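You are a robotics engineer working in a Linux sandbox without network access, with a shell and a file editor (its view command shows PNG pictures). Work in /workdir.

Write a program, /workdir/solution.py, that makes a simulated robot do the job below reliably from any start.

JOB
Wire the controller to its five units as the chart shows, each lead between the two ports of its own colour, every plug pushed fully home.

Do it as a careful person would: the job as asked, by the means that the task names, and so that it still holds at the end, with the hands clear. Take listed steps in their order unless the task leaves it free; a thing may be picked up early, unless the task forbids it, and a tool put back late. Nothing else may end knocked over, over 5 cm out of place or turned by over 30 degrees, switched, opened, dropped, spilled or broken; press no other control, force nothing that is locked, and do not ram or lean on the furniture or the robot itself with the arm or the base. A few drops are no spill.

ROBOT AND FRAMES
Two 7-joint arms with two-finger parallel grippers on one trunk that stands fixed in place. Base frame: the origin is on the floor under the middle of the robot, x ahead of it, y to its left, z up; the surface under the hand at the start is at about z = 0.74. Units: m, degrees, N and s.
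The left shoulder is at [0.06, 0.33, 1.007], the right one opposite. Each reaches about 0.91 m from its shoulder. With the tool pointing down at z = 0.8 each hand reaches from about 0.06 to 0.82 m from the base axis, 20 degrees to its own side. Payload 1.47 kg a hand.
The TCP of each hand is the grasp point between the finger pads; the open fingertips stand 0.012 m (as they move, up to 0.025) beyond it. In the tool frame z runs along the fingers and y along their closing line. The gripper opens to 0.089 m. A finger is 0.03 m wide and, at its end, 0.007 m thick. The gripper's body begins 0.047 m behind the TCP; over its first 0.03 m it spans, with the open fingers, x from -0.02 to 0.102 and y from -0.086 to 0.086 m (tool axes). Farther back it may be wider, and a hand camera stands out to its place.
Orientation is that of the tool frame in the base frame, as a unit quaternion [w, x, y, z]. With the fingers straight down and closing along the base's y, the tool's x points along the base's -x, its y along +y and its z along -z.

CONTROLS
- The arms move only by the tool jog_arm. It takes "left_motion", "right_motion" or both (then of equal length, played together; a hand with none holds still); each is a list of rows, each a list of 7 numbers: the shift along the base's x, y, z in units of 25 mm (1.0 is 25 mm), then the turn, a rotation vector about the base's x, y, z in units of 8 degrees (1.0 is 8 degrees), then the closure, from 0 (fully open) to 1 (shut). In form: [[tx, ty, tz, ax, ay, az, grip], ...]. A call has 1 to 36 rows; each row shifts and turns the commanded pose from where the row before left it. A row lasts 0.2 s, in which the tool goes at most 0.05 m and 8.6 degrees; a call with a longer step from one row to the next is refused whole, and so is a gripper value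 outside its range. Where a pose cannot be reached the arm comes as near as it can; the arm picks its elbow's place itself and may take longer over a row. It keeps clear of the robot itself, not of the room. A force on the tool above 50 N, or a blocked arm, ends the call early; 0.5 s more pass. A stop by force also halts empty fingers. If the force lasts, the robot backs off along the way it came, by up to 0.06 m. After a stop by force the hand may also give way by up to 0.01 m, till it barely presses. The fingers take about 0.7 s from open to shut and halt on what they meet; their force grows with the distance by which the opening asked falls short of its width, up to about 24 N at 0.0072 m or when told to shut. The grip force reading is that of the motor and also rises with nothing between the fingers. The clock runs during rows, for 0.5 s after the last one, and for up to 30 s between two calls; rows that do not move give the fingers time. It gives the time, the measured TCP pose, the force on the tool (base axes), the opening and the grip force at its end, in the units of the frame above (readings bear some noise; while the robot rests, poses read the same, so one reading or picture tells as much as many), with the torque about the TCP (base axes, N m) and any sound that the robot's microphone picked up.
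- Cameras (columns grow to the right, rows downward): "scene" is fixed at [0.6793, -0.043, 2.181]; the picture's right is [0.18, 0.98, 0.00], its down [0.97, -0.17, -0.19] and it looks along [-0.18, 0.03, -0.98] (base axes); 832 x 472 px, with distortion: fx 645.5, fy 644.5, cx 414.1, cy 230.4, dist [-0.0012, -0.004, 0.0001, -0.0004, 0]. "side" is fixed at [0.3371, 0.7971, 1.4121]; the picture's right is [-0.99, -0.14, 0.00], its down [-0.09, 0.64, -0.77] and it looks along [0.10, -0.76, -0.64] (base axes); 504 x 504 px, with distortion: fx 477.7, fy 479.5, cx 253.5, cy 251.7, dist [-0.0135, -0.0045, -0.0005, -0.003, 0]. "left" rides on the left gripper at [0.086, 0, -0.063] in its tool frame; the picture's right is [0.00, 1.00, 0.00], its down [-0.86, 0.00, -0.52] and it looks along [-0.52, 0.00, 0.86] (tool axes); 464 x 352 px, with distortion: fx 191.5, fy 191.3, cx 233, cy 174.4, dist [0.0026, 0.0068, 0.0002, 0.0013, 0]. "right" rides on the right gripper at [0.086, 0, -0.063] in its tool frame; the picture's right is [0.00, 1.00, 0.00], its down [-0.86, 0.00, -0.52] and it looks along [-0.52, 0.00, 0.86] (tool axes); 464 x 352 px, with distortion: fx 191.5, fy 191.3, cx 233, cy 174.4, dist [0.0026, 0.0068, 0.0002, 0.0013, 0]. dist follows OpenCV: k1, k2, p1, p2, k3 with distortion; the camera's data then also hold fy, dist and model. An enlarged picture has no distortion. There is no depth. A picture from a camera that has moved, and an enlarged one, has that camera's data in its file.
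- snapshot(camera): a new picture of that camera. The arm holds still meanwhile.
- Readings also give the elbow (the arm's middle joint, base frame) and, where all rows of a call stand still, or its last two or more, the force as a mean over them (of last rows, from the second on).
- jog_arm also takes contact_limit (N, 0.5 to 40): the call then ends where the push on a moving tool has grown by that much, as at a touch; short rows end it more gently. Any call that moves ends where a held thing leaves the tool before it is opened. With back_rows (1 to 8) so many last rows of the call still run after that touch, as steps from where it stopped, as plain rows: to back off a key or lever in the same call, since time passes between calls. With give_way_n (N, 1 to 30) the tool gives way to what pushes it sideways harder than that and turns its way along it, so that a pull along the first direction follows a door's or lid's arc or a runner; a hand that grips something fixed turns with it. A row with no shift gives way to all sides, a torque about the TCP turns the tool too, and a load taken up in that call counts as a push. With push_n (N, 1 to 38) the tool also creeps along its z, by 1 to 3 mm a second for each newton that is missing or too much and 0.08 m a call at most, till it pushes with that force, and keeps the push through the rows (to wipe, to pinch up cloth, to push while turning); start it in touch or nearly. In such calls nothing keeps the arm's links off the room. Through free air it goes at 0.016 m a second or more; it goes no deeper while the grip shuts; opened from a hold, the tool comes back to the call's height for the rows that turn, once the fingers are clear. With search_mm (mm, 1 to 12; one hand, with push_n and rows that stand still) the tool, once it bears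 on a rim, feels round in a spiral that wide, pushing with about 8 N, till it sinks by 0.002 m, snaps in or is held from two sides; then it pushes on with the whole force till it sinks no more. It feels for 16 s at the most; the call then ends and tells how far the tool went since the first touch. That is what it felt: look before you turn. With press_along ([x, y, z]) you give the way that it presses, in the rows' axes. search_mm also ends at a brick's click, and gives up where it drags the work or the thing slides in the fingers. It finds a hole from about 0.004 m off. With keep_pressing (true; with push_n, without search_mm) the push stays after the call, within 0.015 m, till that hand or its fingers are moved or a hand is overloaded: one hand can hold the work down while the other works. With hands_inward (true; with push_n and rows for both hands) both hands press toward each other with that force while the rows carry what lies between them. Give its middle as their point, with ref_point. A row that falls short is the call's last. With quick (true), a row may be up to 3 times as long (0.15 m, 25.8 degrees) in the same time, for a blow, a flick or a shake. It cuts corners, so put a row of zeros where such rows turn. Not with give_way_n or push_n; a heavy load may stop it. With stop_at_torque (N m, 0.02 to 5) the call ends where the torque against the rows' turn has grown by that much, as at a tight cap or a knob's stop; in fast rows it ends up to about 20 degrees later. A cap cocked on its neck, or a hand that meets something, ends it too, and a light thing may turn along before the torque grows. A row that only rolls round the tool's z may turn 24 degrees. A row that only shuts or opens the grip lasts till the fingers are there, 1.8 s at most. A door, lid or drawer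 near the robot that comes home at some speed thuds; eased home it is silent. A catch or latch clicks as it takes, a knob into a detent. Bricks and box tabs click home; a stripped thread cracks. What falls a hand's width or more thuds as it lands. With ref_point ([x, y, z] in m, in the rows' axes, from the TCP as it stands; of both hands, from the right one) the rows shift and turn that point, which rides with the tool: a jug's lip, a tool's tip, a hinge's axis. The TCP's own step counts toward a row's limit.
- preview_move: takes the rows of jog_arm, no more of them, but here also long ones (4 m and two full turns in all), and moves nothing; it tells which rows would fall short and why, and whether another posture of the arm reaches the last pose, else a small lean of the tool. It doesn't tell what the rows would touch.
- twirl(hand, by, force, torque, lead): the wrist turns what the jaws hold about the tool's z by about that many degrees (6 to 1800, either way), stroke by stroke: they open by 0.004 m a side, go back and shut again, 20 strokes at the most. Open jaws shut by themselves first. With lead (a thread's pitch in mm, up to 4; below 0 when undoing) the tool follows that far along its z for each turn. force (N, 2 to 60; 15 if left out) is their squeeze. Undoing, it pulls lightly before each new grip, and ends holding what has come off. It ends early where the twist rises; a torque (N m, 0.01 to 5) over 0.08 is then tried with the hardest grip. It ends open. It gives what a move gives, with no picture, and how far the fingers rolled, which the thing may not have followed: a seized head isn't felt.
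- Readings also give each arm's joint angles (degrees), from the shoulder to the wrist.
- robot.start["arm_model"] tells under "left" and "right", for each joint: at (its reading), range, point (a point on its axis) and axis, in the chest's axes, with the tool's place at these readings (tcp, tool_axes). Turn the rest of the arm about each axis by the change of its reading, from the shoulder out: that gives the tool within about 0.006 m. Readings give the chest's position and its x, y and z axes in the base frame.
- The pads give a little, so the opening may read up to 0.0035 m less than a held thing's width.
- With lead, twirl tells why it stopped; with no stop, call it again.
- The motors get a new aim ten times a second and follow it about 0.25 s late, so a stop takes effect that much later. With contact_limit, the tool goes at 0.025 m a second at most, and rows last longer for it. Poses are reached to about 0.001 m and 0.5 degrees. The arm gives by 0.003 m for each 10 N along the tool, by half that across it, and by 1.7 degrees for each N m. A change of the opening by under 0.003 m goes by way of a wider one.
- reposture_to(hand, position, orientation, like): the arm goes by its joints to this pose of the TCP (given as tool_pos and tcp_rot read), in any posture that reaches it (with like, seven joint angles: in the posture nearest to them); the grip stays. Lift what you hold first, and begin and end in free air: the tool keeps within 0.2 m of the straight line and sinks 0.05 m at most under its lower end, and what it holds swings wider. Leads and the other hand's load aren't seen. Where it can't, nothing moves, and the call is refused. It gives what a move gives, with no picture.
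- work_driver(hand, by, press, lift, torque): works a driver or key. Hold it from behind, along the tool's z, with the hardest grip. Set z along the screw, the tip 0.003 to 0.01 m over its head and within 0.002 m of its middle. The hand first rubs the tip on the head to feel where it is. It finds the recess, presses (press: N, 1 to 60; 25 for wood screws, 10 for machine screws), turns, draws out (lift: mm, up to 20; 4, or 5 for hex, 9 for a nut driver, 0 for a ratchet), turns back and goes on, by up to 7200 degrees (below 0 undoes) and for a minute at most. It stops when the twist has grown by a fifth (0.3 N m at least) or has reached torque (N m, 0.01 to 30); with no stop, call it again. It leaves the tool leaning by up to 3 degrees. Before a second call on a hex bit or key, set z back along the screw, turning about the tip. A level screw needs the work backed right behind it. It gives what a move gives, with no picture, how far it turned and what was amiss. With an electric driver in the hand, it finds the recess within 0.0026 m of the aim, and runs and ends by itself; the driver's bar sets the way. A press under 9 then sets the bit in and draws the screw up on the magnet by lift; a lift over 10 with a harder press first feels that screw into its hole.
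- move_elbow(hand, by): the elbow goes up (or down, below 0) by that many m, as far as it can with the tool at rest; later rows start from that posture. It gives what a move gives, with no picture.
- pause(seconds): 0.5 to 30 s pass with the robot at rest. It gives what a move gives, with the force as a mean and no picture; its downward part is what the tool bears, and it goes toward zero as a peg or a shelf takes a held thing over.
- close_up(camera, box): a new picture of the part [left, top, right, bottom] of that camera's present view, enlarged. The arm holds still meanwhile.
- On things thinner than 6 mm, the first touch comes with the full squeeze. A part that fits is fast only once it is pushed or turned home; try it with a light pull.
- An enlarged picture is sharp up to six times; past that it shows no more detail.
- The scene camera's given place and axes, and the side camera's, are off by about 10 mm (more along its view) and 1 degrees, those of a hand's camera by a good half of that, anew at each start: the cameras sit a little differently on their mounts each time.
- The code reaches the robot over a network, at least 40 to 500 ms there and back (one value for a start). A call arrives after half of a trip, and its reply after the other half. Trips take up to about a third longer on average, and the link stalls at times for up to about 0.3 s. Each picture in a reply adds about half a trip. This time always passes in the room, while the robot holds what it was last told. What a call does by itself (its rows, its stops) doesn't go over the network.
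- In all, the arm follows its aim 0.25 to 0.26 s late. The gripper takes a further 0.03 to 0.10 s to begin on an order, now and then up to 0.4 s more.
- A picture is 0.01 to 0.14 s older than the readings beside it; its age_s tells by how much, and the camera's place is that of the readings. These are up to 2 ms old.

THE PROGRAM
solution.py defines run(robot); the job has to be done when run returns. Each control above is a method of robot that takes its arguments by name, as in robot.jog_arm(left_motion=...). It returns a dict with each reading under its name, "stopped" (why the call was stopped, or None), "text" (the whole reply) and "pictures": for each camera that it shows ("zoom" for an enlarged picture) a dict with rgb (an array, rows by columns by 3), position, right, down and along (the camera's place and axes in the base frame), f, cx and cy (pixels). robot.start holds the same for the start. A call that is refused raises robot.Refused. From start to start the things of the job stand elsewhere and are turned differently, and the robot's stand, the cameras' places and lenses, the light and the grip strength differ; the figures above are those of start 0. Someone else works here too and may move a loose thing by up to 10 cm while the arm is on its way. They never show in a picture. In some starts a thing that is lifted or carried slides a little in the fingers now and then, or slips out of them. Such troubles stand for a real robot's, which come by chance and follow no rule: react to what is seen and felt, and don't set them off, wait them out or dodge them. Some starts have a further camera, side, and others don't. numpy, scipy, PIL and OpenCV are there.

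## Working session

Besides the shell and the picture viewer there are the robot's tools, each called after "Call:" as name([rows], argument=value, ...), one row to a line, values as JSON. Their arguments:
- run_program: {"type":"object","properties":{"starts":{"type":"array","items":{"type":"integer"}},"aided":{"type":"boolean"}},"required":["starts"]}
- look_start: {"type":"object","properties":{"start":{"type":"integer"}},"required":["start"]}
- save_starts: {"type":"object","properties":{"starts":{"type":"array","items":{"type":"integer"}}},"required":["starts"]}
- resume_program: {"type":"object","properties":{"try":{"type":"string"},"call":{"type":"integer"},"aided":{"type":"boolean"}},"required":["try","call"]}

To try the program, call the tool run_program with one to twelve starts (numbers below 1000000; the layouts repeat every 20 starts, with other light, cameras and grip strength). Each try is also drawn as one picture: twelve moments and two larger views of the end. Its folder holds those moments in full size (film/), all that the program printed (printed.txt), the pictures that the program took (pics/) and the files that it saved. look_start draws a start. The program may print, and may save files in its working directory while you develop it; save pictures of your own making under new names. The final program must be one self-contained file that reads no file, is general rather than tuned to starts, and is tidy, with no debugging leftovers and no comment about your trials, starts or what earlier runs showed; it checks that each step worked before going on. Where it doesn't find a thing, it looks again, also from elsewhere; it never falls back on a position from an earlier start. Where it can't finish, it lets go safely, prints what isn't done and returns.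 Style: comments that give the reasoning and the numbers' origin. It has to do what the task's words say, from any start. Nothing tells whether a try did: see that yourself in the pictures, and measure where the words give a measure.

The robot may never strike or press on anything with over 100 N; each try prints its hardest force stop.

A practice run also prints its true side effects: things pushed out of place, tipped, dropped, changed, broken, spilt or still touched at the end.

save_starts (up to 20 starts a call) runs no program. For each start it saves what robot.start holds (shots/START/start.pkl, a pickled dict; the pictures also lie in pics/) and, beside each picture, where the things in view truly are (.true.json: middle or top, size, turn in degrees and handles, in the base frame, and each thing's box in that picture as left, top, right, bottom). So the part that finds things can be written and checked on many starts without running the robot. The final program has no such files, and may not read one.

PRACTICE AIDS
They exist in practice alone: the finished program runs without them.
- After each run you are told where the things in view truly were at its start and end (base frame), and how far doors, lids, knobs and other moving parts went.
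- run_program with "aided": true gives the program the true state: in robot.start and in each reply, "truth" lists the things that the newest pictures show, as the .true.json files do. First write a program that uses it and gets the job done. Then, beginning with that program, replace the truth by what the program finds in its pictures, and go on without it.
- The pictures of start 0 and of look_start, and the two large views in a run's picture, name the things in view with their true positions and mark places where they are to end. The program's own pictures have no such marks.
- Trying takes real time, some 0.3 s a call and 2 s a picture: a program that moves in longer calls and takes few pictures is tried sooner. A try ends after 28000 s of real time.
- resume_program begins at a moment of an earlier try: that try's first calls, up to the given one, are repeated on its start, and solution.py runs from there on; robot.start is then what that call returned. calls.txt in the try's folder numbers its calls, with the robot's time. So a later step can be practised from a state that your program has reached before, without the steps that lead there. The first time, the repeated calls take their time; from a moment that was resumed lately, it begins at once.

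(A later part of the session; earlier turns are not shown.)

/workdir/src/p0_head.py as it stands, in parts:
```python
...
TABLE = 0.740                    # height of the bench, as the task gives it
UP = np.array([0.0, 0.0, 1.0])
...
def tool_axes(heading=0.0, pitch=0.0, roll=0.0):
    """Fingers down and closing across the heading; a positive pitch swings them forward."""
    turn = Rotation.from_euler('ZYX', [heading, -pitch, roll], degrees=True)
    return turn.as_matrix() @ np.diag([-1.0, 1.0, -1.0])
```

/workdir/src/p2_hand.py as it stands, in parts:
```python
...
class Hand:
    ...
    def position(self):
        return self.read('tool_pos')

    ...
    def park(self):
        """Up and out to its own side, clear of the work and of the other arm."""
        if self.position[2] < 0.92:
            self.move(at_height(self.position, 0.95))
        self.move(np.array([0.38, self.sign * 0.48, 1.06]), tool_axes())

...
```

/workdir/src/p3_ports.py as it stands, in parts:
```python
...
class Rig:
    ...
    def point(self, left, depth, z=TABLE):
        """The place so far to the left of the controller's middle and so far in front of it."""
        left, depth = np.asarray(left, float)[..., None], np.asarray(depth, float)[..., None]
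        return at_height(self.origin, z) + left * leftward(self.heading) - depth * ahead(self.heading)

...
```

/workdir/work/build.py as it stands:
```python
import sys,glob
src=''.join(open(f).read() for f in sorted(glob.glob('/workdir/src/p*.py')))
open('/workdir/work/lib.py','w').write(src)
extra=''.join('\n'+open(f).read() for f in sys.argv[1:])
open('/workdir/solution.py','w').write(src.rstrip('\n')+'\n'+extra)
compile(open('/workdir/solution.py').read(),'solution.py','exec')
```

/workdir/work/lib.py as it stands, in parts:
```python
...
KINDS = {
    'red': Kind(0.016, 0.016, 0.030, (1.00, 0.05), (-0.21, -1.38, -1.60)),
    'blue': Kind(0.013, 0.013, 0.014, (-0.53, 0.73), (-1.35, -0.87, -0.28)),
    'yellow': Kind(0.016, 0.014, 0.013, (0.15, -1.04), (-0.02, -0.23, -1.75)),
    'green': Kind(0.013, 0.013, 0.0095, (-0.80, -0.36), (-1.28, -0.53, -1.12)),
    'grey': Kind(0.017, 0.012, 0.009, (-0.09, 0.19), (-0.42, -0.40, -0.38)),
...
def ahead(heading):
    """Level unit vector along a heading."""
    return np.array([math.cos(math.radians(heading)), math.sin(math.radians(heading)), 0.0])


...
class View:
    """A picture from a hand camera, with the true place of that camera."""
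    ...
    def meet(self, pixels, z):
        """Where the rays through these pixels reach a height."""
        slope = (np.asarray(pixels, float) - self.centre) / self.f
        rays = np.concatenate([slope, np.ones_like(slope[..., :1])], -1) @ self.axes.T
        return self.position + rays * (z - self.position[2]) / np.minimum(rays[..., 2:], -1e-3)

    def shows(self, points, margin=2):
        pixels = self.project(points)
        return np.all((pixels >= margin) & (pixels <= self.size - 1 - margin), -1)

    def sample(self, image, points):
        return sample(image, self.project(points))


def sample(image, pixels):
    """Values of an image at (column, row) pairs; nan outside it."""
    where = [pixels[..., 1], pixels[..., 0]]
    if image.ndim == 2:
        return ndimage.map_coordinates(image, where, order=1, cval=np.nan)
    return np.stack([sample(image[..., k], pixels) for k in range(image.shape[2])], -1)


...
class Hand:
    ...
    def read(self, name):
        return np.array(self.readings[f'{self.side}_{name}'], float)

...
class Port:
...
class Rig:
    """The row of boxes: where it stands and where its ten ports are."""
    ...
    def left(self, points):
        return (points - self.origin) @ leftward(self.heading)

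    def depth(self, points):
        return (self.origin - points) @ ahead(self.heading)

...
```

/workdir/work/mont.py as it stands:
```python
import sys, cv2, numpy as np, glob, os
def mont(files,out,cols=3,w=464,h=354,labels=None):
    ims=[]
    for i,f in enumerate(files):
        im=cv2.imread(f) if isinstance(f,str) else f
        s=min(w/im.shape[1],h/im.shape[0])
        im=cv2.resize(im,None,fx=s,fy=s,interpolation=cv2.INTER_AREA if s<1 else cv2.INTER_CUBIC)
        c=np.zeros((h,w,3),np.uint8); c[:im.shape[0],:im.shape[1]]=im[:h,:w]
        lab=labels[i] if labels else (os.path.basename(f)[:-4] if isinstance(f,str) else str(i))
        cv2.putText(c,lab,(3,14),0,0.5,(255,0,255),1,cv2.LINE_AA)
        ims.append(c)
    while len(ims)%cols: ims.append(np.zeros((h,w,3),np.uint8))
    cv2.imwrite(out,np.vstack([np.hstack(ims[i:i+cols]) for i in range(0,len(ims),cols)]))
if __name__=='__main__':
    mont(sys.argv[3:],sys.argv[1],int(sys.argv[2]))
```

```bash
cd /workdir && cat > work/off.py <<'E'
# offline helpers
import sys,pickle,time,glob,json,os
sys.path.insert(0,'/workdir/work')
from lib import *
from mont import mont
np.set_printoptions(suppress=True,precision=3,linewidth=200)
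def load(run):
    D=pickle.load(open(f'/workdir/runs/{run}/log.pkl','rb'))
    return D
def pic(e):
    p=dict(list(e['pictures'].values())[0]); p['rgb']=cv2.imdecode(p['rgb'],1); return p
def view(D,e):
    side=e['kw']['camera']; return View(pic(e),side,D['rig']['mounts'][side])
def getrig(D):
    r=Rig(); r.origin=D['rig']['origin']; r.heading=D['rig']['heading']; r.ports=[Port(c,p,h) for c,p,h,n in D['rig']['ports']]; return r
def bgr(v): return np.clip(np.exp(v.log)-4,0,255).astype(np.uint8)[...,::-1].copy()
def true_plugs(truth,col):
    out=[]
    for t in truth:
        if t['name']==col+' plug':
            yaw=t['yaw']+90
            out.append((np.array(t['centre'])-ahead(yaw)*(KINDS[col].tip-0.01)/2,yaw))
    return out
E
python3 - <<'E'
import sys; sys.path.insert(0,'work')
from off import *
ims=[]
for s in (0,2,18,19):
    D=load(f'010_start{s}'); r=getrig(D)
    print(s,r.origin,round(r.heading,2),{k:np.r_[v[:3]*1e3,np.degrees(v[3:])].round(2) for k,v in D['rig']['mounts'].items()})
    print('   ',[(c,round(float(r.left(p))*1e3,1),round(float(r.depth(p))*1e3,1),round(h-r.heading,1),n) for c,p,h,n in sorted(D['rig']['ports'],key=lambda x:-x[1][1])])
    print(open(f'runs/010_start{s}/dev.txt').read())
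    ims+=[bgr(view(D,e)) for e in D['log'] if e['tag']=='wide']
mont(ims,'work/m.png',4)
E
```

```text
0 [ 0.615 -0.009  0.782] 0.05 {'left': array([ 2.22,  2.1 ,  7.59, -0.64,  0.03, -0.16]), 'right': array([-1.72, -0.15,  3.4 , -0.31, -0.32, -0.15])}
    [('red', 324.9, -0.3, 0.0, 2), ('blue', 215.0, -0.2, -0.1, 2), ('red', 96.0, 0.0, 0.0, 12), ('blue', 48.1, 0.0, 0.0, 12), ('yellow', -0.0, -0.0, 0.0, 12), ('green', -47.9, -0.0, 0.0, 12), ('grey', -96.1, 0.1, 0.0, 2), ('yellow', -215.1, 0.1, 0.1, 2), ('green', -300.0, 0.2, 0.1, 2), ('grey', -385.1, 0.4, 0.0, 2)]
[52 t=87.0] survey left 0.12 False [0.2872 0.3598 1.1976] [ 159.7  -48.9  -92.5   61.1  -33.5  121.2 -126.6]
[56 t=91.5] survey left 0.37 True [0.226  0.4823 1.2012] [ 123.7  -49.8  -80.7   73.1  -40.2  127.1 -148. ]
[61 t=98.9] survey right -0.12 True [ 0.2958 -0.369   1.1828] [ 158.3  -54.6  -83.1   61.   -41.3  125.3 -123.6]
[65 t=103.3] survey right -0.37 False [ 0.2373 -0.5022  1.1762] [ 124.1  -58.   -71.8   72.5  -48.3  133.3 -144.2]

2 [ 0.614 -0.01   0.782] 0.02 {'left': array([-3.41,  0.84, -1.94,  0.11, -0.53,  0.13]), 'right': array([ 4.94,  2.08, -5.05, -0.1 , -0.42, -0.07])}
    [('red', 325.0, -0.1, 0.1, 2), ('blue', 214.8, -0.4, -0.0, 2), ('red', 95.8, 0.1, 0.0, 12), ('blue', 48.0, 0.0, 0.0, 12), ('yellow', -0.0, -0.1, 0.0, 12), ('green', -47.9, -0.1, 0.0, 12), ('grey', -95.9, 0.1, 0.0, 2), ('yellow', -215.1, -0.1, 0.1, 2), ('green', -300.2, -0.0, 0.1, 2), ('grey', -385.0, 0.0, 0.1, 2)]
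[54 t=73.2] survey left 0.12 True [0.2895 0.3513 1.1884] [ 162.   -52.   -88.5   58.1  -37.7  123.9 -124.5]
[58 t=76.4] survey left 0.37 True [0.2361 0.4866 1.1892] [ 125.9  -53.7  -77.6   71.1  -44.3  129.8 -146.2]
[63 t=82.1] survey right -0.12 False [ 0.2946 -0.3721  1.1829] [ 157.6  -54.7  -82.7   62.6  -40.7  124.6 -122.6]
[67 t=85.4] survey right -0.37 False [ 0.2423 -0.4913  1.1803] [ 126.   -56.5  -74.4   68.7  -48.6  133.3 -146.9]

18 [0.566 0.04  0.782] -0.09 {'left': array([-1.32,  2.58, -6.58, -0.13,  0.  ,  0.29]), 'right': array([-2.47, -0.26, 16.02,  0.23, -0.49, -0.31])}
    [('red', 325.0, 0.7, -0.0, 2), ('blue', 214.8, 0.5, -0.1, 2), ('red', 96.0, -0.1, 0.0, 11), ('blue', 48.0, 0.0, 0.0, 12), ('yellow', -0.0, 0.0, 0.0, 12), ('green', -47.9, 0.1, 0.0, 12), ('grey', -96.1, -0.1, 0.0, 2), ('yellow', -214.9, -0.0, -0.0, 2), ('green', -300.1, -0.3, -0.1, 2), ('grey', -385.1, -0.2, -0.0, 2)]
[54 t=74.7] survey left 0.12 True [0.1385 0.2305 1.278 ] [  75.1   19.7  -70.5   81.9   21.1  112.8 -173. ]
[58 t=79.6] survey left 0.37 True [0.1342 0.4203 1.2806] [ -77.9   19.3   83.2   87.3  -17.4  112.6 -175.1]
[63 t=85.4] survey right -0.12 True [ 0.236  -0.3454  1.2473] [ 158.2  -32.2 -106.9   73.1  -14.   110.9 -130.7]
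[67 t=89.0] survey right -0.37 True [ 0.1433 -0.4361  1.2744] [ 104.8  -25.9  -85.3   90.1  -18.2  112.4 -159.3]

19 [0.614 0.041 0.782] 0.01 {'left': array([-4.42, -0.47, -8.05, -0.18,  0.03, -0.45]), 'right': array([  1.26,   3.07, -15.42,   0.11,  -0.42,   0.18])}
    [('red', 325.0, -0.0, 0.1, 2), ('blue', 215.2, -0.1, 0.0, 2), ('red', 96.0, -0.0, 0.0, 12), ('blue', 48.1, 0.0, 0.0, 12), ('yellow', 0.0, 0.0, 0.0, 12), ('green', -47.9, 0.0, 0.0, 12), ('grey', -96.2, -0.0, 0.0, 2), ('yellow', -215.0, -0.0, 0.0, 2), ('green', -300.2, -0.1, -0.0, 2), ('grey', -385.3, -0.0, -0.1, 2)]
[58 t=67.2] survey left 0.12 True [0.2527 0.3721 1.2294] [ 152.7  -37.8 -104.7   66.8  -22.4  116.7 -138.3]
[62 t=69.9] survey left 0.37 True [0.1921 0.4572 1.2428] [ 120.2  -34.7 -100.2   72.9  -29.3  119.8 -166.3]
[67 t=75.7] survey right -0.12 True [ 0.2747 -0.3142  1.2153] [ 171.3  -41.2 -113.4   54.9  -22.   118.4 -132.3]
[71 t=78.2] survey right -0.37 True [ 0.1924 -0.416   1.2591] [ 128.5  -27.6 -107.5   75.9  -19.5  115.5 -161.9]
```

View /workdir/work/m.png

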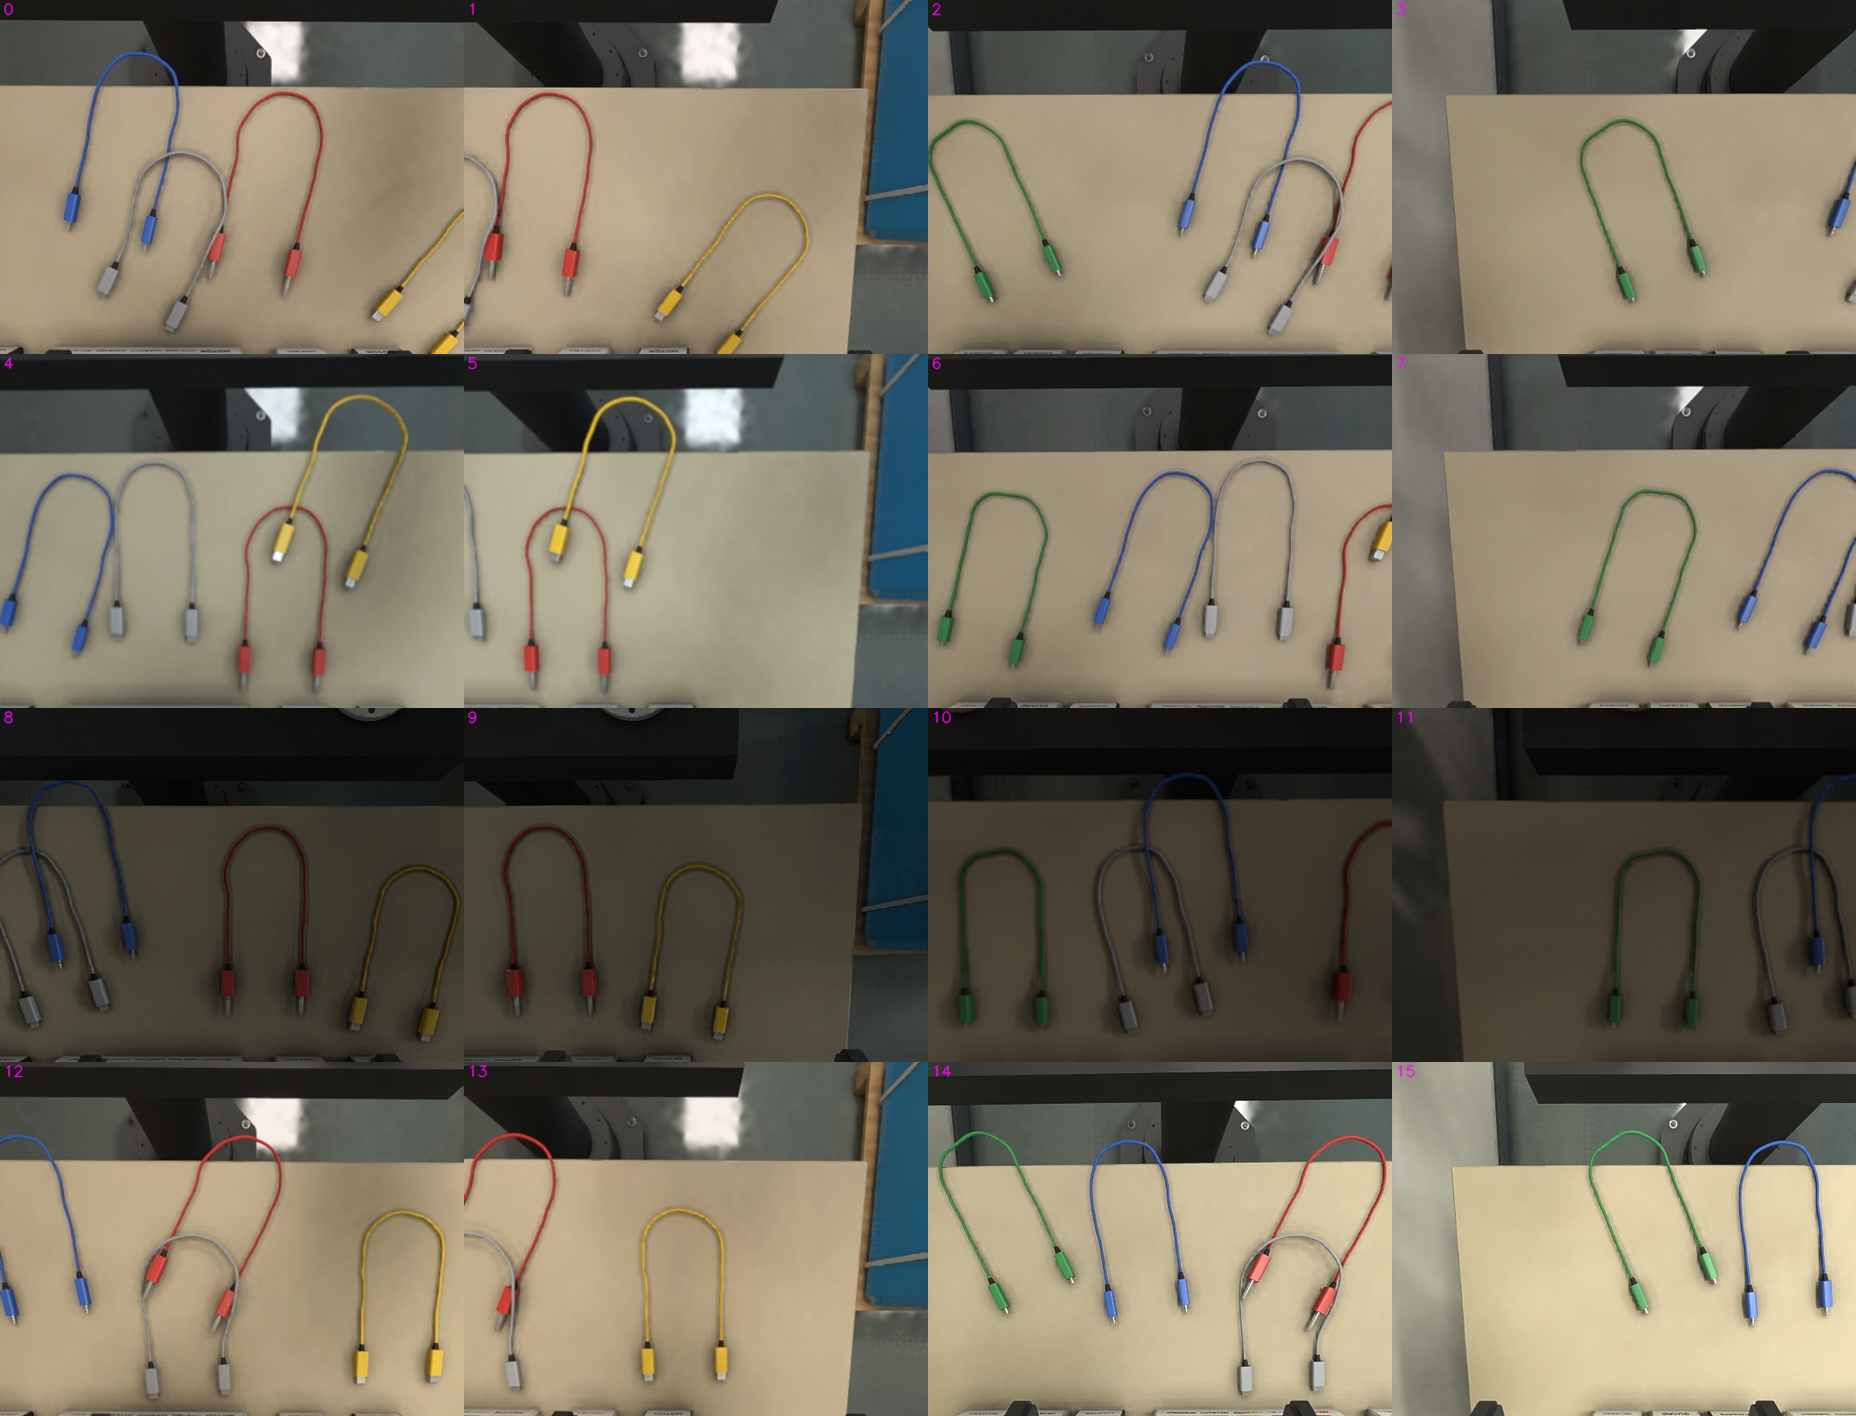

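```bash
cd /workdir
cat > work/ik.py <<'E'
import sys; sys.path.insert(0,'/workdir/work')
from off import *
S=pickle.load(open('/workdir/shots/0/start.pkl','rb'))
class Arm:
    def __init__(s,side):
        m=S['arm_model'][side]; s.at=np.array(m['at']); s.rng=np.array(m['range']); s.p=np.array(m['point'])+[0,0,1.007]; s.a=np.array(m['axis']); s.a/=np.linalg.norm(s.a,axis=1)[:,None]
        s.tcp=np.array(m['tcp'])+[0,0,1.007]; s.R=np.array(m['tool_axes']).T
    def fk(s,q):
        R=np.eye(3); t=np.zeros(3); P=[];A=[]
        for p,a,d in zip(s.p,s.a,np.radians(q-s.at)):
            P.append(R@p+t); A.append(R@a)
            Ri=cv2.Rodrigues(a*d)[0]; t=t+R@(p-Ri@p); R=R@Ri
        return R@s.tcp+t,R@s.R,np.array(P),np.array(A)
    def ik(s,p,R,q,it=60):
        q=np.array(q,float)
        for _ in range(it):
            x,Rx,P,A=s.fk(q); e=np.r_[p-x,0.3*cv2.Rodrigues(R@Rx.T)[0].ravel()]
            if np.linalg.norm(e)<2e-4: break
            J=np.vstack([np.cross(A,x-P).T,0.3*A.T]); free=np.ones(7)
            for _ in range(3):
                Jf=J*free; dq=np.degrees(Jf.T@np.linalg.solve(Jf@Jf.T+1e-4*np.eye(6),e))
                hit=((q<=s.rng[:,0])&(dq<0))|((q>=s.rng[:,1])&(dq>0))
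                if not hit.any(): break
                free[hit]=0
            q=np.clip(q+dq*min(1,15/abs(dq).max()),*s.rng.T)
        return q,np.linalg.norm(e),P[3]
if __name__=='__main__':
    a=Arm('left')
    for z in (0.77,):
      for x in (0.30,0.40,0.50,0.60,0.65):
        for y in (-0.15,-0.05,0.1,0.3,0.45,0.58):
            q=a.at.copy(); p0=a.tcp
            for k in range(1,11): q,e,el=a.ik(p0+(np.array([x,y,z])-p0)*k/10,tool_axes(0),q)
            out=f'x {x} y {y}: err {e*1e3:.0f} q {q.round()} elbow {el.round(2)}'
            for h in (-20,-40,-60):
                q,e,el=a.ik(np.array([x,y,z]),tool_axes(h),q); out+=f' | {h}: {e*1e3:.0f} {el[1:].round(2)}'
            print(out)
E
python3 work/ik.py; python3 - <<'E'
import sys; sys.path.insert(0,'/workdir/work')
from off import *
D=load('010_start18')
for i,e in enumerate(D['log']):
    if e['call']=='jog_arm' and 'left_motion' in e['kw']: print(i,e['left_tool_pos'],np.round(e['left_joint angles']),np.round(e['left_elbow'],2),e['extra'][:2])
E
```

```text
x 0.3 y -0.15: err 0 q [  88.   32.  -26.  112.   21.   40. -131.] elbow [0.09 0.14 1.23] | -20: 0 [0.14 1.23] | -40: 0 [0.14 1.23] | -60: 0 [0.16 1.24]
x 0.3 y -0.05: err 0 q [  88.   19.  -30.  133.   18.   32. -135.] elbow [0.09 0.19 1.27] | -20: 0 [0.2  1.27] | -40: 0 [0.2  1.27] | -60: 0 [0.23 1.27]
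x 0.3 y 0.1: err 0 q [  87.   -1.  -43.  157.   -1.   23. -135.] elbow [0.1 0.3 1.3] | -20: 0 [0.3 1.3] | -40: 0 [0.3 1.3] | -60: 0 [0.35 1.29]
x 0.3 y 0.3: err 0 q [  53.  -27.  -60.  172.  -48.   32. -141.] elbow [0.03 0.45 1.28] | -20: 0 [0.46 1.27] | -40: 0 [0.48 1.26] | -60: 13 [0.63 1.  ]
x 0.3 y 0.45: err 0 q [  40.  -40.  -81.  164.  -65.   45. -162.] elbow [-0.05  0.49  1.24] | -20: 0 [0.55 1.14] | -40: 53 [0.6  0.95] | -60: 108 [0.6  0.89]
x 0.3 y 0.58: err 0 q [  41.  -61.  -93.  148.  -75.   64. -175.] elbow [-0.1   0.54  1.15] | -20: 71 [0.57 1.03] | -40: 130 [0.47 1.27] | -60: 25 [0.46 1.26]
x 0.4 y -0.15: err 0 q [  80.   42.  -30.   98.   27.   48. -142.] elbow [0.13 0.11 1.2 ] | -20: 0 [0.11 1.2 ] | -40: 0 [0.13 1.2 ] | -60: 0 [0.18 1.2 ]
x 0.4 y -0.05: err 0 q [  81.   30.  -33.  118.   26.   39. -150.] elbow [0.12 0.15 1.24] | -20: 0 [0.16 1.24] | -40: 0 [0.19 1.25] | -60: 0 [0.25 1.24]
x 0.4 y 0.1: err 0 q [  81.   16.  -44.  141.   23.   30. -163.] elbow [0.11 0.22 1.28] | -20: 0 [0.24 1.28] | -40: 0 [0.3  1.28] | -60: 0 [0.37 1.26]
x 0.4 y 0.3: err 0 q [ 105.   -4. -102.  155.  -11.   24. -167.] elbow [0.12 0.35 1.3 ] | -20: 0 [0.39 1.29] | -40: 0 [0.49 1.25] | -60: 23 [0.62 1.03]
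x 0.4 y 0.45: err 0 q [  78.  -23. -104.  149.  -44.   33. -168.] elbow [0.08 0.46 1.27] | -20: 0 [0.54 1.22] | -40: 47 [0.62 1.03] | -60: 119 [0.63 1.03]
x 0.4 y 0.58: err 0 q [  70.  -43. -107.  134.  -59.   49. -175.] elbow [0.03 0.55 1.21] | -20: 57 [0.61 0.99] | -40: 161 [0.59 1.13] | -60: 108 [0.46 1.26]
x 0.5 y -0.15: err 0 q [  70.   54.  -32.   77.   31.   58. -149.] elbow [0.18 0.09 1.14] | -20: 0 [0.1  1.15] | -40: 0 [0.13 1.16] | -60: 0 [0.2  1.14]
x 0.5 y -0.05: err 0 q [  71.   42.  -36.   99.   32.   48. -159.] elbow [0.16 0.12 1.19] | -20: 0 [0.14 1.2 ] | -40: 0 [0.2  1.21] | -60: 0 [0.28 1.18]
x 0.5 y 0.1: err 0 q [  69.   31.  -42.  121.   32.   40. -175.] elbow [0.16 0.17 1.24] | -20: 0 [0.25 1.26] | -40: 0 [0.32 1.25] | -60: 0 [0.41 1.19]
x 0.5 y 0.3: err 0 q [   1.   15.    3.  135.   -1.   30. -175.] elbow [0.19 0.33 1.28] | -20: 0 [0.4  1.26] | -40: 0 [0.51 1.2 ] | -60: 59 [0.6  1.01]
x 0.5 y 0.45: err 0 q [ 112.  -29. -128.  130.  -38.   38. -168.] elbow [0.16 0.47 1.25] | -20: 0 [0.55 1.2 ] | -40: 66 [0.63 1.  ] | -60: 151 [0.59 1.15]
x 0.5 y 0.58: err 0 q [  95.  -45. -120.  117.  -52.   51. -175.] elbow [0.12 0.55 1.2 ] | -20: 65 [0.62 0.96] | -40: 210 [0.62 1.03] | -60: 131 [0.46 1.24]
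x 0.6 y -0.15: err 0 q [  50.   77.  -33.   31.   33.   77. -146.] elbow [0.27 0.12 1.03] | -20: 0 [0.12 1.03] | -40: 0 [0.13 0.99] | -60: 26 [0.2 1. ]
x 0.6 y -0.05: err 0 q [  58.   57.  -36.   73.   35.   61. -162.] elbow [0.23 0.12 1.13] | -20: 0 [0.14 1.14] | -40: 0 [0.22 1.15] | -60: 0 [0.3  1.04]
x 0.6 y 0.1: err 0 q [  50.   42.  -32.   98.   29.   48. -175.] elbow [0.23 0.17 1.19] | -20: 0 [0.25 1.21] | -40: 0 [0.34 1.18] | -60: 30 [0.44 1.05]
x 0.6 y 0.3: err 0 q [  -0.   30.    4.  112.   -3.   39. -175.] elbow [0.25 0.33 1.24] | -20: 0 [0.41 1.22] | -40: 0 [0.54 1.09] | -60: 160 [0.59 1.01]
x 0.6 y 0.45: err 0 q [ 128.  -42. -135.  106.  -39.   48. -167.] elbow [0.23 0.48 1.2 ] | -20: 0 [0.56 1.13] | -40: 132 [0.6  1.07] | -60: 144 [0.59 1.09]
x 0.6 y 0.58: err 0 q [ 112.  -56. -124.   93.  -53.   60. -175.] elbow [0.2  0.55 1.15] | -20: 119 [0.62 0.99] | -40: 220 [0.62 0.99] | -60: 156 [0.46 1.21]
x 0.65 y -0.15: err 31 q [  40.   73.   -4.   34.    4.   72. -142.] elbow [0.29 0.14 1.  ] | -20: 31 [0.14 1.  ] | -40: 39 [0.14 1.  ] | -60: 61 [0.21 1.  ]
x 0.65 y -0.05: err 0 q [  49.   68.  -36.   52.   36.   69. -161.] elbow [0.27 0.13 1.08] | -20: 0 [0.15 1.09] | -40: 0 [0.22 1.08] | -60: 50 [0.29 1.04]
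x 0.65 y 0.1: err 0 q [  43.   50.  -30.   84.   28.   54. -174.] elbow [0.26 0.18 1.16] | -20: 0 [0.26 1.18] | -40: 0 [0.35 1.14] | -60: 79 [0.43 1.06]
x 0.65 y 0.3: err 0 q [  -0.   38.    4.   98.   -3.   44. -175.] elbow [0.28 0.33 1.21] | -20: 0 [0.42 1.18] | -40: 33 [0.53 1.06] | -60: 220 [0.58 1.06]
x 0.65 y 0.45: err 0 q [ -37.   45.   32.   94.  -29.   50. -174.] elbow [0.27 0.45 1.18] | -20: 0 [0.56 1.07] | -40: 184 [0.6  0.98] | -60: 350 [0.6  1.12]
x 0.65 y 0.58: err 0 q [ 119.  -66. -120.   78.  -58.   69. -175.] elbow [0.24 0.55 1.1 ] | -20: 99 [0.6  0.97] | -40: 300 [0.6  1.13] | -60: 405 [0.5  1.25]
1 [0.42, -0.0002, 0.9796] [  97.   -9.  -47.  126.  -28.   50. -115.] [0.1  0.33 1.3 ] ["left joints allow a turn about the tool's z of: [80.0, -290.0]"]
3 [0.5117, 0.0633, 0.9189] [  80.   19.  -54.  110.   17.   57. -161.] [0.12 0.21 1.27] ["left joints allow a turn about the tool's z of: [20.0, -360.0]"]
5 [0.4937, 0.1037, 0.9218] [  94.   -1.  -62.  130.  -24.   41. -151.] [0.1  0.31 1.3 ] ["left joints allow a turn about the tool's z of: [50.0, -320.0]"]
7 [0.4415, 0.0631, 0.9139] [  88.  -11.  -48.  141.  -50.   34. -102.] [0.1  0.36 1.3 ] ["left joints allow a turn about the tool's z of: [80.0, -280.0]"]
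9 [0.5266, 0.0499, 0.9346] [  86.    2.  -57.  136.  -30.    9. -126.] [0.11 0.29 1.3 ] ["left joints allow a turn about the tool's z of: [50.0, -360.0]"]
11 [0.5062, 0.0192, 0.9133] [  86.   22.  -51.  110.    3.   52. -106.] [0.11 0.19 1.27] ["left joints allow a turn about the tool's z of: [80.0, -320.0]"]
13 [0.5123, 0.0299, 0.9221] [  72.    8.  -41.  122.   24.   36. -152.] [0.12 0.26 1.29] ["left joints allow a turn about the tool's z of: [20.0, -350.0]"]
15 [0.4652, 0.205, 0.9299] [  61.  -22.  -41.  145.  -32.   39. -137.] [0.06 0.41 1.29] ["left joints allow a turn about the tool's z of: [60.0, -360.0]"]
17 [0.4669, 0.4032, 0.9292] [  48.  -35.  -58.  147.  -42.   42. -161.] [-0.    0.47  1.26] ["left joints allow a turn about the tool's z of: [30.0, -360.0]"]
19 [0.5229, 0.3646, 0.8723] [ 102.  -26. -102.  125.  -32.   54. -160.] [0.14 0.46 1.26] ["left joints allow a turn about the tool's z of: [30.0, -350.0]"]
21 [0.5205, 0.2529, 0.8717] [ 117.  -25. -103.  124.  -31.   54. -148.] [0.17 0.43 1.27] ["left joints allow a turn about the tool's z of: [40.0, -340.0]"]
23 [0.4912, 0.2536, 0.873] [ 106.  -22.  -92.  131.  -29.   52. -149.] [0.14 0.42 1.28] ["left joints allow a turn about the tool's z of: [50.0, -340.0]"]
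25 [0.4923, 0.2538, 0.9496] [  92.  -24.  -75.  124.  -26.   64. -150.] [0.11 0.43 1.28] ["left joints allow a turn about the tool's z of: [50.0, -340.0]"]
26 [0.3801, 0.4789, 1.0588] [  54.  -52.  -51.  122.  -38.   95. -167.] [-0.03  0.52  1.21] ["left joints allow a turn about the tool's z of: [40.0, -360.0]"]
53 [0.4527, 0.1611, 1.1004] [  75.   20.  -70.   82.   21.  113. -173.] [0.14 0.23 1.28] ["left joints allow a turn about the tool's z of: [0.0, -360.0]"]
57 [0.452, 0.4106, 1.0996] [ -78.   19.   83.   87.  -17.  113. -175.] [0.13 0.42 1.28] ["left joints allow a turn about the tool's z of: [50.0, -360.0]"]
61 [0.3799, 0.4802, 1.059] [-124.   54.  129.  122.  -39.   97. -166.] [-0.03  0.54  1.2 ] ["left joints allow a turn about the tool's z of: [40.0, -360.0]"]
```

```bash
cd /workdir && python3 - <<'E'
import sys; sys.path.insert(0,'/workdir/work')
from off import *
for s in (0,2):
  D=load(f'010_start{s}'); last={}
  for i,e in enumerate(D['log']):
    if e['call']=='jog_arm':
        h='left' if 'left_motion' in e['kw'] else 'right'
        rows=np.array(e['kw'][h+'_motion'])
        if h in last: print(i,h,len(rows),e['t'],e[h+'_tool_pos'],'err',np.round((np.array(e[h+'_tool_pos'])-last[h]-rows[:,:3].sum(0)*0.025)*1e3,1),np.round(e[h+'_joint angles']),[x[:90] for x in e['extra'] if 'joints allow' not in x])
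        last[h]=np.array(e[h+'_tool_pos'])
print([k for k in e])
E
```

```text
3 left 5 8.5 [0.5561, 0.0132, 0.9158] err [ 0.5  1.3 -2.9] [  59.   27.  -32.   94.   15.   61. -157.] []
5 left 5 11.0 [0.536, 0.0534, 0.9232] err [-2.  -0.   1.8] [  70.   13.  -37.  116.  -11.   42. -159.] []
7 left 5 13.7 [0.4823, 0.0106, 0.9133] err [-1.9 -1.6 -0.4] [  80.    5.  -40.  129.  -32.   29. -113.] []
9 left 4 16.2 [0.5706, 0.0008, 0.9341] err [ 0.3  2.  -0.9] [  65.   14.  -33.  124.   -7.   10. -142.] []
11 left 8 19.7 [0.5508, -0.032, 0.9137] err [ 1.  -0.5  0.6] [  70.   32.  -36.   91.    4.   59. -106.] []
13 left 6 22.4 [0.5569, -0.0217, 0.9231] err [ 0.9 -0.3  2.4] [  54.   19.  -23.  107.   23.   39. -149.] []
15 left 6 25.4 [0.5123, 0.1528, 0.9283] err [-2.9 -1.6 -1. ] [  53.   -5.  -30.  134.  -16.   35. -144.] []
17 left 7 28.9 [0.5165, 0.3576, 0.9302] err [1.6 3.2 0.9] [  46.  -16.  -49.  140.  -20.   34. -169.] []
19 left 4 31.9 [0.5721, 0.3159, 0.8743] err [0.3 0.4 2. ] [ 129.  -25. -122.  114.  -26.   55. -160.] []
21 left 4 34.4 [0.5738, 0.2009, 0.87] err [ 1.8 -5.6 -2.3] [ 144.  -29. -124.  110.  -29.   56. -146.] []
23 left 3 36.6 [0.5714, 0.2016, 0.9481] err [-2.4  0.7 -1.9] [ 140.  -22. -118.  105.  -22.   66. -150.] []
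24 left 10 40.5 [0.3845, 0.4804, 1.0619] err [4.5 0.4 1.9] [  79.  -76.  -48.  118.  -55.  118. -149.] []
25 right 15 44.5 [0.5648, 0.0174, 0.9148] err [-0.3  3.2 -3.6] [ 173.  -45. -120.   84.  -41.   73. -122.] []
27 right 5 47.2 [0.5487, -0.028, 0.923] err [ 0.8 -1.4  2.2] [ 160.  -31. -113.  107.  -53.   60. -132.] []
29 right 5 49.8 [0.495, 0.014, 0.9115] err [ 0.8 -0.8 -1.6] [ 162.  -21. -114.  120.  -59.   45.  -95.] []
31 right 4 52.4 [0.5803, 0.0281, 0.9361] err [-0.2 -0.   1.7] [ 160.  -30. -118.  112.  -71.   33.  -98.] []
33 right 8 56.1 [0.5606, 0.0567, 0.9141] err [ 1.  -1.6  1.7] [175. -67. -92.  82. -83.  96. -69.] ['right hand out of reach, approached as far as the arm can: row 7 (row 7: joint 1 at its en']
35 right 5 58.8 [0.5655, 0.0483, 0.9201] err [-0.4 -0.1  0.2] [156. -77. -83.  97. -82.  78. -91.] []
37 right 6 62.7 [0.5172, -0.1268, 0.9289] err [ 1.3 -1.6  0.3] [ 129.  -72.  -74.  124.  -84.   88. -104.] []
39 right 6 65.8 [0.5161, -0.3277, 0.9258] err [-0.  -2.5 -2.8] [  96.  -83.  -69.  134.  -84.   89. -128.] []
41 right 4 68.7 [0.5734, -0.3924, 0.8759] err [-0.5  2.7  4.3] [ 109.  -81.  -79.  108.  -78.   97. -142.] []
43 right 4 71.2 [0.5716, -0.307, 0.8718] err [-0.1  2.1  0.2] [ 117.  -80.  -80.  109.  -77.   96. -132.] []
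45 right 4 74.4 [0.5714, -0.2261, 0.8701] err [-0.2 -2.  -1.5] [ 127.  -79.  -82.  107.  -77.   95. -124.] []
47 right 4 76.8 [0.5699, -0.1068, 0.8736] err [-0.6  0.3  2. ] [ 145.  -77.  -84.   98.  -76.   94. -116.] []
49 right 3 79.0 [0.5707, -0.1084, 0.9489] err [ 0.8 -1.6 -1.1] [ 147.  -72.  -78.   92.  -71.  100. -117.] []
50 right 12 82.5 [0.3785, -0.4823, 1.0578] err [-1.5 -2.3 -2.2] [  86.  -86.  -44.  118.  -60.  127. -144.] []
51 left 11 87.0 [0.4991, 0.1144, 1.0971] err [-2.   4.  -2.4] [ 160.  -49.  -92.   61.  -34.  121. -127.] []
55 left 8 91.5 [0.4977, 0.359, 1.0999] err [-3.1 -1.3  0.3] [ 124.  -50.  -81.   73.  -40.  127. -148.] []
59 left 6 95.7 [0.3818, 0.4802, 1.0598] err [ 1.8  0.2 -0.2] [  74.  -72.  -50.  119.  -52.  113. -152.] []
60 right 11 98.9 [0.5021, -0.1292, 1.098] err [ 1.6  0.2 -1. ] [ 158.  -55.  -83.   61.  -41.  125. -124.] []
64 right 8 103.3 [0.4943, -0.3785, 1.0983] err [-6.9  0.8 -0.7] [ 124.  -58.  -72.   72.  -48.  133. -144.] []
68 right 5 107.2 [0.3872, -0.4757, 1.0593] err [ 7.2  4.3 -0.7] [  84.  -81.  -46.  117.  -58.  122. -146.] []
3 left 5 7.3 [0.565, 0.0214, 0.9196] err [0.6 0.5 0.9] [  40.   25.  -10.   93.    4.   61. -150.] []
5 left 5 9.4 [0.5466, 0.0622, 0.9223] err [-0.2  0.3  0.5] [  45.   11.  -13.  115.  -18.   43. -155.] []
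7 left 5 11.5 [0.4919, 0.0208, 0.9139] err [-1.  -0.1 -0.2] [  52.    4.  -13.  129.  -35.   30. -113.] []
9 left 4 13.4 [0.581, 0.0068, 0.9335] err [ 1.9 -1.  -1.9] [  46.   13.  -15.  123.  -21.   10. -132.] []
11 left 8 16.1 [0.5565, -0.0217, 0.9153] err [-1.5  0.4  2. ] [ 52.  28. -15.  91.  -8.  59. -99.] []
13 left 6 18.4 [0.5645, -0.0119, 0.9223] err [-0.2  0.3  1.9] [  35.   18.   -3.  108.   14.   38. -143.] []
15 left 6 20.9 [0.5161, 0.1543, 0.9277] err [ 0.6  0.  -1.8] [  31.   -4.   -8.  134.  -13.   34. -147.] []
17 left 7 23.7 [0.5141, 0.3577, 0.9327] err [-1.4  3.4  3.2] [  29.  -13.  -33.  141.  -11.   33. -176.] []
19 left 4 26.4 [0.5713, 0.3117, 0.8707] err [-0.  -2.6 -1.5] [ 130.  -25. -123.  114.  -26.   54. -160.] []
21 left 4 28.4 [0.5736, 0.205, 0.8723] err [ 1.2 -0.3  0.1] [ 144.  -28. -124.  110.  -28.   56. -147.] []
23 left 3 30.0 [0.5736, 0.2051, 0.9478] err [ 0.   0.1 -2.2] [ 141.  -22. -119.  104.  -21.   66. -152.] []
24 left 10 33.9 [0.3813, 0.4791, 1.0621] err [ 1.3 -0.9  2.1] [  82.  -80.  -46.  118.  -57.  122. -146.] []
25 right 15 37.8 [0.5659, 0.017, 0.9174] err [ 0.9  3.2 -0.5] [ 173.  -45. -119.   84.  -41.   74. -122.] []
27 right 5 40.0 [0.5466, -0.0285, 0.9234] err [-1.3 -1.5  2.2] [ 159.  -31. -112.  107.  -54.   61. -131.] []
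29 right 5 42.0 [0.4935, 0.0129, 0.9123] err [-0.8 -1.1 -1.4] [ 161.  -20. -113.  121.  -59.   45.  -95.] []
31 right 4 43.9 [0.5786, 0.0294, 0.9353] err [-1.8  2.2  0.2] [ 161.  -29. -119.  112.  -70.   32.  -98.] []
33 right 8 46.5 [0.5631, 0.0537, 0.915] err [ 3.4 -3.   2.1] [176. -66. -93.  81. -82.  96. -70.] ['right hand out of reach, approached as far as the arm can: row 7 (row 7: joint 1 at its en']
35 right 6 48.7 [0.5671, 0.0459, 0.9208] err [ 0.9 -1.3  0.6] [156. -76. -83.  97. -81.  76. -92.] []
37 right 6 51.3 [0.5186, -0.1256, 0.9261] err [ 2.6  0.5 -3. ] [ 128.  -70.  -75.  124.  -83.   86. -104.] []
39 right 7 54.1 [0.5143, -0.3238, 0.9314] err [-1.9  2.3  2.3] [  96.  -81.  -68.  134.  -83.   88. -127.] []
41 right 4 56.4 [0.5729, -0.3979, 0.8679] err [-1.1 -0.9 -3.8] [ 107.  -80.  -81.  108.  -78.   95. -143.] []
43 right 2 57.8 [0.5449, -0.3985, 0.8738] err [ 0.6 -1.4  2.4] [ 103.  -80.  -79.  114.  -76.   96. -142.] []
45 right 4 59.7 [0.5732, -0.3068, 0.8726] err [1.3 2.2 0.9] [ 117.  -79.  -81.  109.  -77.   95. -133.] []
47 right 4 61.5 [0.5693, -0.2256, 0.8731] err [-2.5 -1.6  1.4] [ 127.  -77.  -82.  108.  -76.   94. -125.] []
49 right 4 63.5 [0.5685, -0.1078, 0.8696] err [-2.2 -1.8 -2.1] [ 145.  -76.  -85.   99.  -75.   93. -116.] []
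51 right 4 65.3 [0.5704, -0.1049, 0.9507] err [1.9 2.9 0.7] [ 147.  -70.  -80.   92.  -69.   99. -118.] []
52 right 12 68.6 [0.3823, -0.484, 1.0621] err [ 2.3 -4.   2.1] [  86.  -84.  -44.  116.  -59.  126. -145.] []
53 left 11 73.2 [0.5005, 0.1091, 1.1008] err [ 0.1 -1.7  1.4] [ 162.  -52.  -88.   58.  -38.  124. -124.] []
57 left 8 76.4 [0.5034, 0.361, 1.0979] err [ 2.5  0.7 -1.2] [ 126.  -54.  -78.   71.  -44.  130. -146.] []
61 left 6 79.2 [0.3773, 0.4818, 1.0598] err [-2.7  1.8 -0.2] [  77.  -77.  -48.  119.  -54.  117. -150.] []
62 right 11 82.1 [0.4978, -0.1259, 1.096] err [-3.2  4.2 -3. ] [ 158.  -55.  -83.   63.  -41.  125. -123.] []
66 right 8 85.4 [0.5046, -0.3824, 1.1015] err [ 3.6 -2.4  2.9] [ 126.  -56.  -74.   69.  -49.  133. -147.] []
70 right 6 88.2 [0.3797, -0.4796, 1.0581] err [-0.3  0.4 -1.9] [  82.  -81.  -46.  119.  -57.  122. -147.] []
['stopped', 'taken', 'truth', 'extra', 'pictures', 'call', 'kw', 'tag']
```

```bash
cd /workdir
python3 - <<'E'
import sys; sys.path.insert(0,'/workdir/work')
from off import *
# colour statistics along known plug bodies / boots / background
for s in (0,2,18,19):
    D=load(f'010_start{s}'); rig=getrig(D); truth=json.load(open(f'shots/{s}/pics/000_scene.true.json'))['things']
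    for e in [e for e in D['log'] if e['tag']=='wide'][::2]:
        v=view(D,e); u0=rig.left(v.position)
        G=rig.point(u0+np.linspace(-.2,.2,30)[:,None],np.linspace(0.04,0.3,20)[None])
        T=np.nanmedian(v.sample(v.log,G).reshape(-1,3),0)
        f=lambda x:np.array([x[0]-x[1],x[2]-x[1],x.mean()]).round(2)
        out=f'{s} {v.side} T {np.exp(T).round()} '
        for c in KINDS:
            for p,y in true_plugs(truth,c)[:1]:
                if v.shows(p,10):
                    out+=f' {c} {f(v.sample(v.log,p[None])[0]-T)} boot {f(v.sample(v.log,(p-ahead(y)*0.022)[None])[0]-T)[2]:.2f} cab {f(v.sample(v.log,(p-ahead(y)*0.04-UP*.001)[None])[0]-T)}'
        out+=f' floor {f(np.nanmedian(v.sample(v.log,rig.point(u0+np.linspace(-.3,.3,30),0.36)),0)-T)}'
        print(out)
E
```

```text
0 left T [167. 151. 125.]  red [ 0.67  0.14 -0.26] boot -1.24 cab [ 0.75 -0.01 -0.61] blue [-0.5   0.72 -0.31] boot -1.15 cab [-0.27  0.57 -0.35] grey [-0.09  0.19 -0.09] boot -1.31 cab [-0.05  0.14 -0.21] floor [-0.14  0.12 -0.59]
0 right T [176. 161. 135.]  blue [-0.25  0.52 -0.02] boot -1.36 cab [-0.33  0.62 -0.67] green [-0.79 -0.36 -0.63] boot -1.22 cab [-0.52 -0.29 -0.58] grey [-0.08  0.18  0.08] boot -1.51 cab [-0.05  0.12 -0.43] floor [-0.15  0.13 -0.72]
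2 left T [153. 147. 126.]  red [ 0.86  0.1  -0.46] boot -1.26 cab [ 0.45  0.02 -0.37] blue [-0.52  0.73 -0.38] boot -1.27 cab [-0.18  0.5  -0.4 ] yellow [ 0.11 -0.77 -0.15] boot -1.18 cab [ 0.09 -0.43 -0.18] grey [-0.1   0.19  0.08] boot -1.13 cab [-0.06  0.14  0.03] floor [-0.14  0.13 -0.57]
2 right T [166. 152. 129.]  blue [-0.42  0.68 -0.31] boot -1.12 cab [-0.2   0.48 -0.35] green [-0.8  -0.35 -0.67] boot -1.47 cab [-0.39 -0.23 -0.67] grey [-0.08  0.18  0.13] boot -1.14 cab [-0.05  0.13  0.01] floor [-0.13  0.13 -0.73]
18 left T [69. 64. 52.]  red [ 0.99  0.07 -0.53] boot -1.84 cab [ 0.95 -0.14 -0.99] blue [-0.59  0.77 -0.28] boot -1.54 cab [-0.52  0.74 -0.48] yellow [ 0.13 -0.89 -0.06] boot -1.69 cab [ 0.12 -0.77 -0.14] grey [-0.09  0.21  0.21] boot -1.22 cab [-0.08  0.18  0.09] floor [-0.18  0.22 -0.73]
18 right T [68. 62. 50.]  blue [-0.59  0.75 -0.41] boot -1.68 cab [-0.32  0.71 -0.66] green [-0.84 -0.35 -0.42] boot -1.27 cab [-0.48 -0.3  -0.46] grey [-0.1   0.21  0.07] boot -1.76 cab [-0.05  0.16 -0.13] floor [-0.12  0.23 -0.79]
19 left T [176. 157. 126.]  red [ 0.7   0.11 -0.29] boot -1.44 cab [ 0.21  0.15 -0.15] blue [-0.51  0.7  -0.33] boot -1.09 cab [-0.28  0.58 -0.42] yellow [ 0.08 -0.8   0.01] boot -1.17 cab [ 0.06 -0.57  0.  ] grey [-0.1   0.18 -0.05] boot -1.33 cab [-0.06  0.11 -0.22] floor [-0.13  0.09 -0.59]
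19 right T [202. 188. 155.]  red [ 0.52  0.11 -0.09] boot -1.36 cab [ 0.73  0.04 -0.67] blue [-0.33  0.57 -0.16] boot -1.23 cab [-0.3   0.58 -0.66] green [-0.81 -0.37 -0.57] boot -1.39 cab [-0.54 -0.32 -0.62] grey [-0.09  0.17  0.1 ] boot -1.44 cab [-0.06  0.08 -0.52] floor [-0.14  0.12 -0.73]
```

```bash
cd /workdir && cat > src/p4_leads.py <<'E'
# ---------------------------------------------------------------------------- the leads

LEAD_Z = TABLE + 0.006           # between the middle of a lying cable and that of a plug
CABLE = 0.40                     # from boot to boot
CABLE_WIDTH = 0.004


def ramp(values, zero, one):
    return np.clip((values - zero) / (one - zero), 0, 1)


def disc(radius):
    return cv2.getStructuringElement(cv2.MORPH_ELLIPSE, (2 * round(radius) + 1,) * 2)


class Colours:
    """How much each pixel of a view looks like each lead (0 to 1), or like a black boot."""

    def __init__(self, view, bench):
        """bench: the log RGB of the bare bench in this view, which stands for the light."""
        self.view, self.bench = view, bench
        log = cv2.GaussianBlur(view.log, (0, 0), 0.7) - bench
        chroma = log[..., [0, 2]] - log[..., 1:2]
        brightness = log.mean(-1)
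        millimetre = view.f * 0.001 / (view.position[2] - TABLE)
        self.dark = ramp(brightness, -0.55, -1.0) * ramp(np.linalg.norm(chroma, axis=-1), 0.6, 0.4)
        self.score, amounts = {}, {}
        for colour, kind in KINDS.items():
            x, y = np.array(kind.chroma) / math.hypot(*kind.chroma)
            amounts[colour] = chroma @ np.float32([x, y])
            astray = abs(chroma @ np.float32([-y, x]))
            # A gleam or a blurred thin cable keeps about half of the full colour.
            self.score[colour] = ramp(amounts[colour] - astray, 0.17, 0.45)
            if colour == 'grey':
                self.score[colour] = ramp(amounts[colour] - 0.5 * astray, 0.03, 0.11)
        # Grey is only a faint blue. It must be neither a blue thing's fringe, nor black,
        # nor the floor, which is as wide as it likes while a plug is 17 mm at the most.
        blue = cv2.dilate(ramp(amounts['blue'], 0.27, 0.38), disc(2))
        narrow = [cv2.morphologyEx(image, cv2.MORPH_TOPHAT, disc(15 * millimetre))
                  for image in (amounts['grey'], brightness)]
        self.score['grey'] *= ((1 - blue) * ramp(brightness, -0.8, -0.5)
                               * np.maximum(ramp(narrow[0], 0.04, 0.10), ramp(narrow[1], 0.2, 0.4)))

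    def at(self, colour, points, unseen=0.0):
        image = self.dark if colour == 'dark' else self.score[colour]
        return np.nan_to_num(self.view.sample(image, points), nan=unseen)


def read_colours(view, rig):
    """Takes the light from the bench itself, of which the leads hide only a small part."""
    pixels = np.stack(np.meshgrid(*[np.linspace(2, size - 3, 40) for size in view.size]), -1)
    points = view.meet(pixels, TABLE)
    bare = (abs(rig.depth(points) - 0.17) < 0.15) & (abs(rig.left(points)) < 0.6)
    values = sample(view.log, pixels[bare] if bare.sum() > 50 else pixels.reshape(-1, 2))
    return Colours(view, np.median(values, 0))


E
python3 work/build.py; python3 - <<'E'
import sys; sys.path.insert(0,'/workdir/work')
from off import *
ims=[]
COL={'red':(0,0,255),'blue':(255,60,0),'yellow':(0,255,255),'green':(0,200,0),'grey':(255,255,255)}
for s in (0,2,18,19):
    D=load(f'010_start{s}'); rig=getrig(D)
    for e in [e for e in D['log'] if e['tag']=='wide']:
        t=time.time();C=read_colours(view(D,e),rig);t=time.time()-t
        im=sum(C.score[c][...,None]*np.array(COL[c]) for c in KINDS)+C.dark[...,None]*np.array([70,0,70])
        ims.append(np.clip(im,0,255).astype(np.uint8))
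print(t)
mont(ims,'work/m.png',4)
E
```

```text
0.04451394081115723
```

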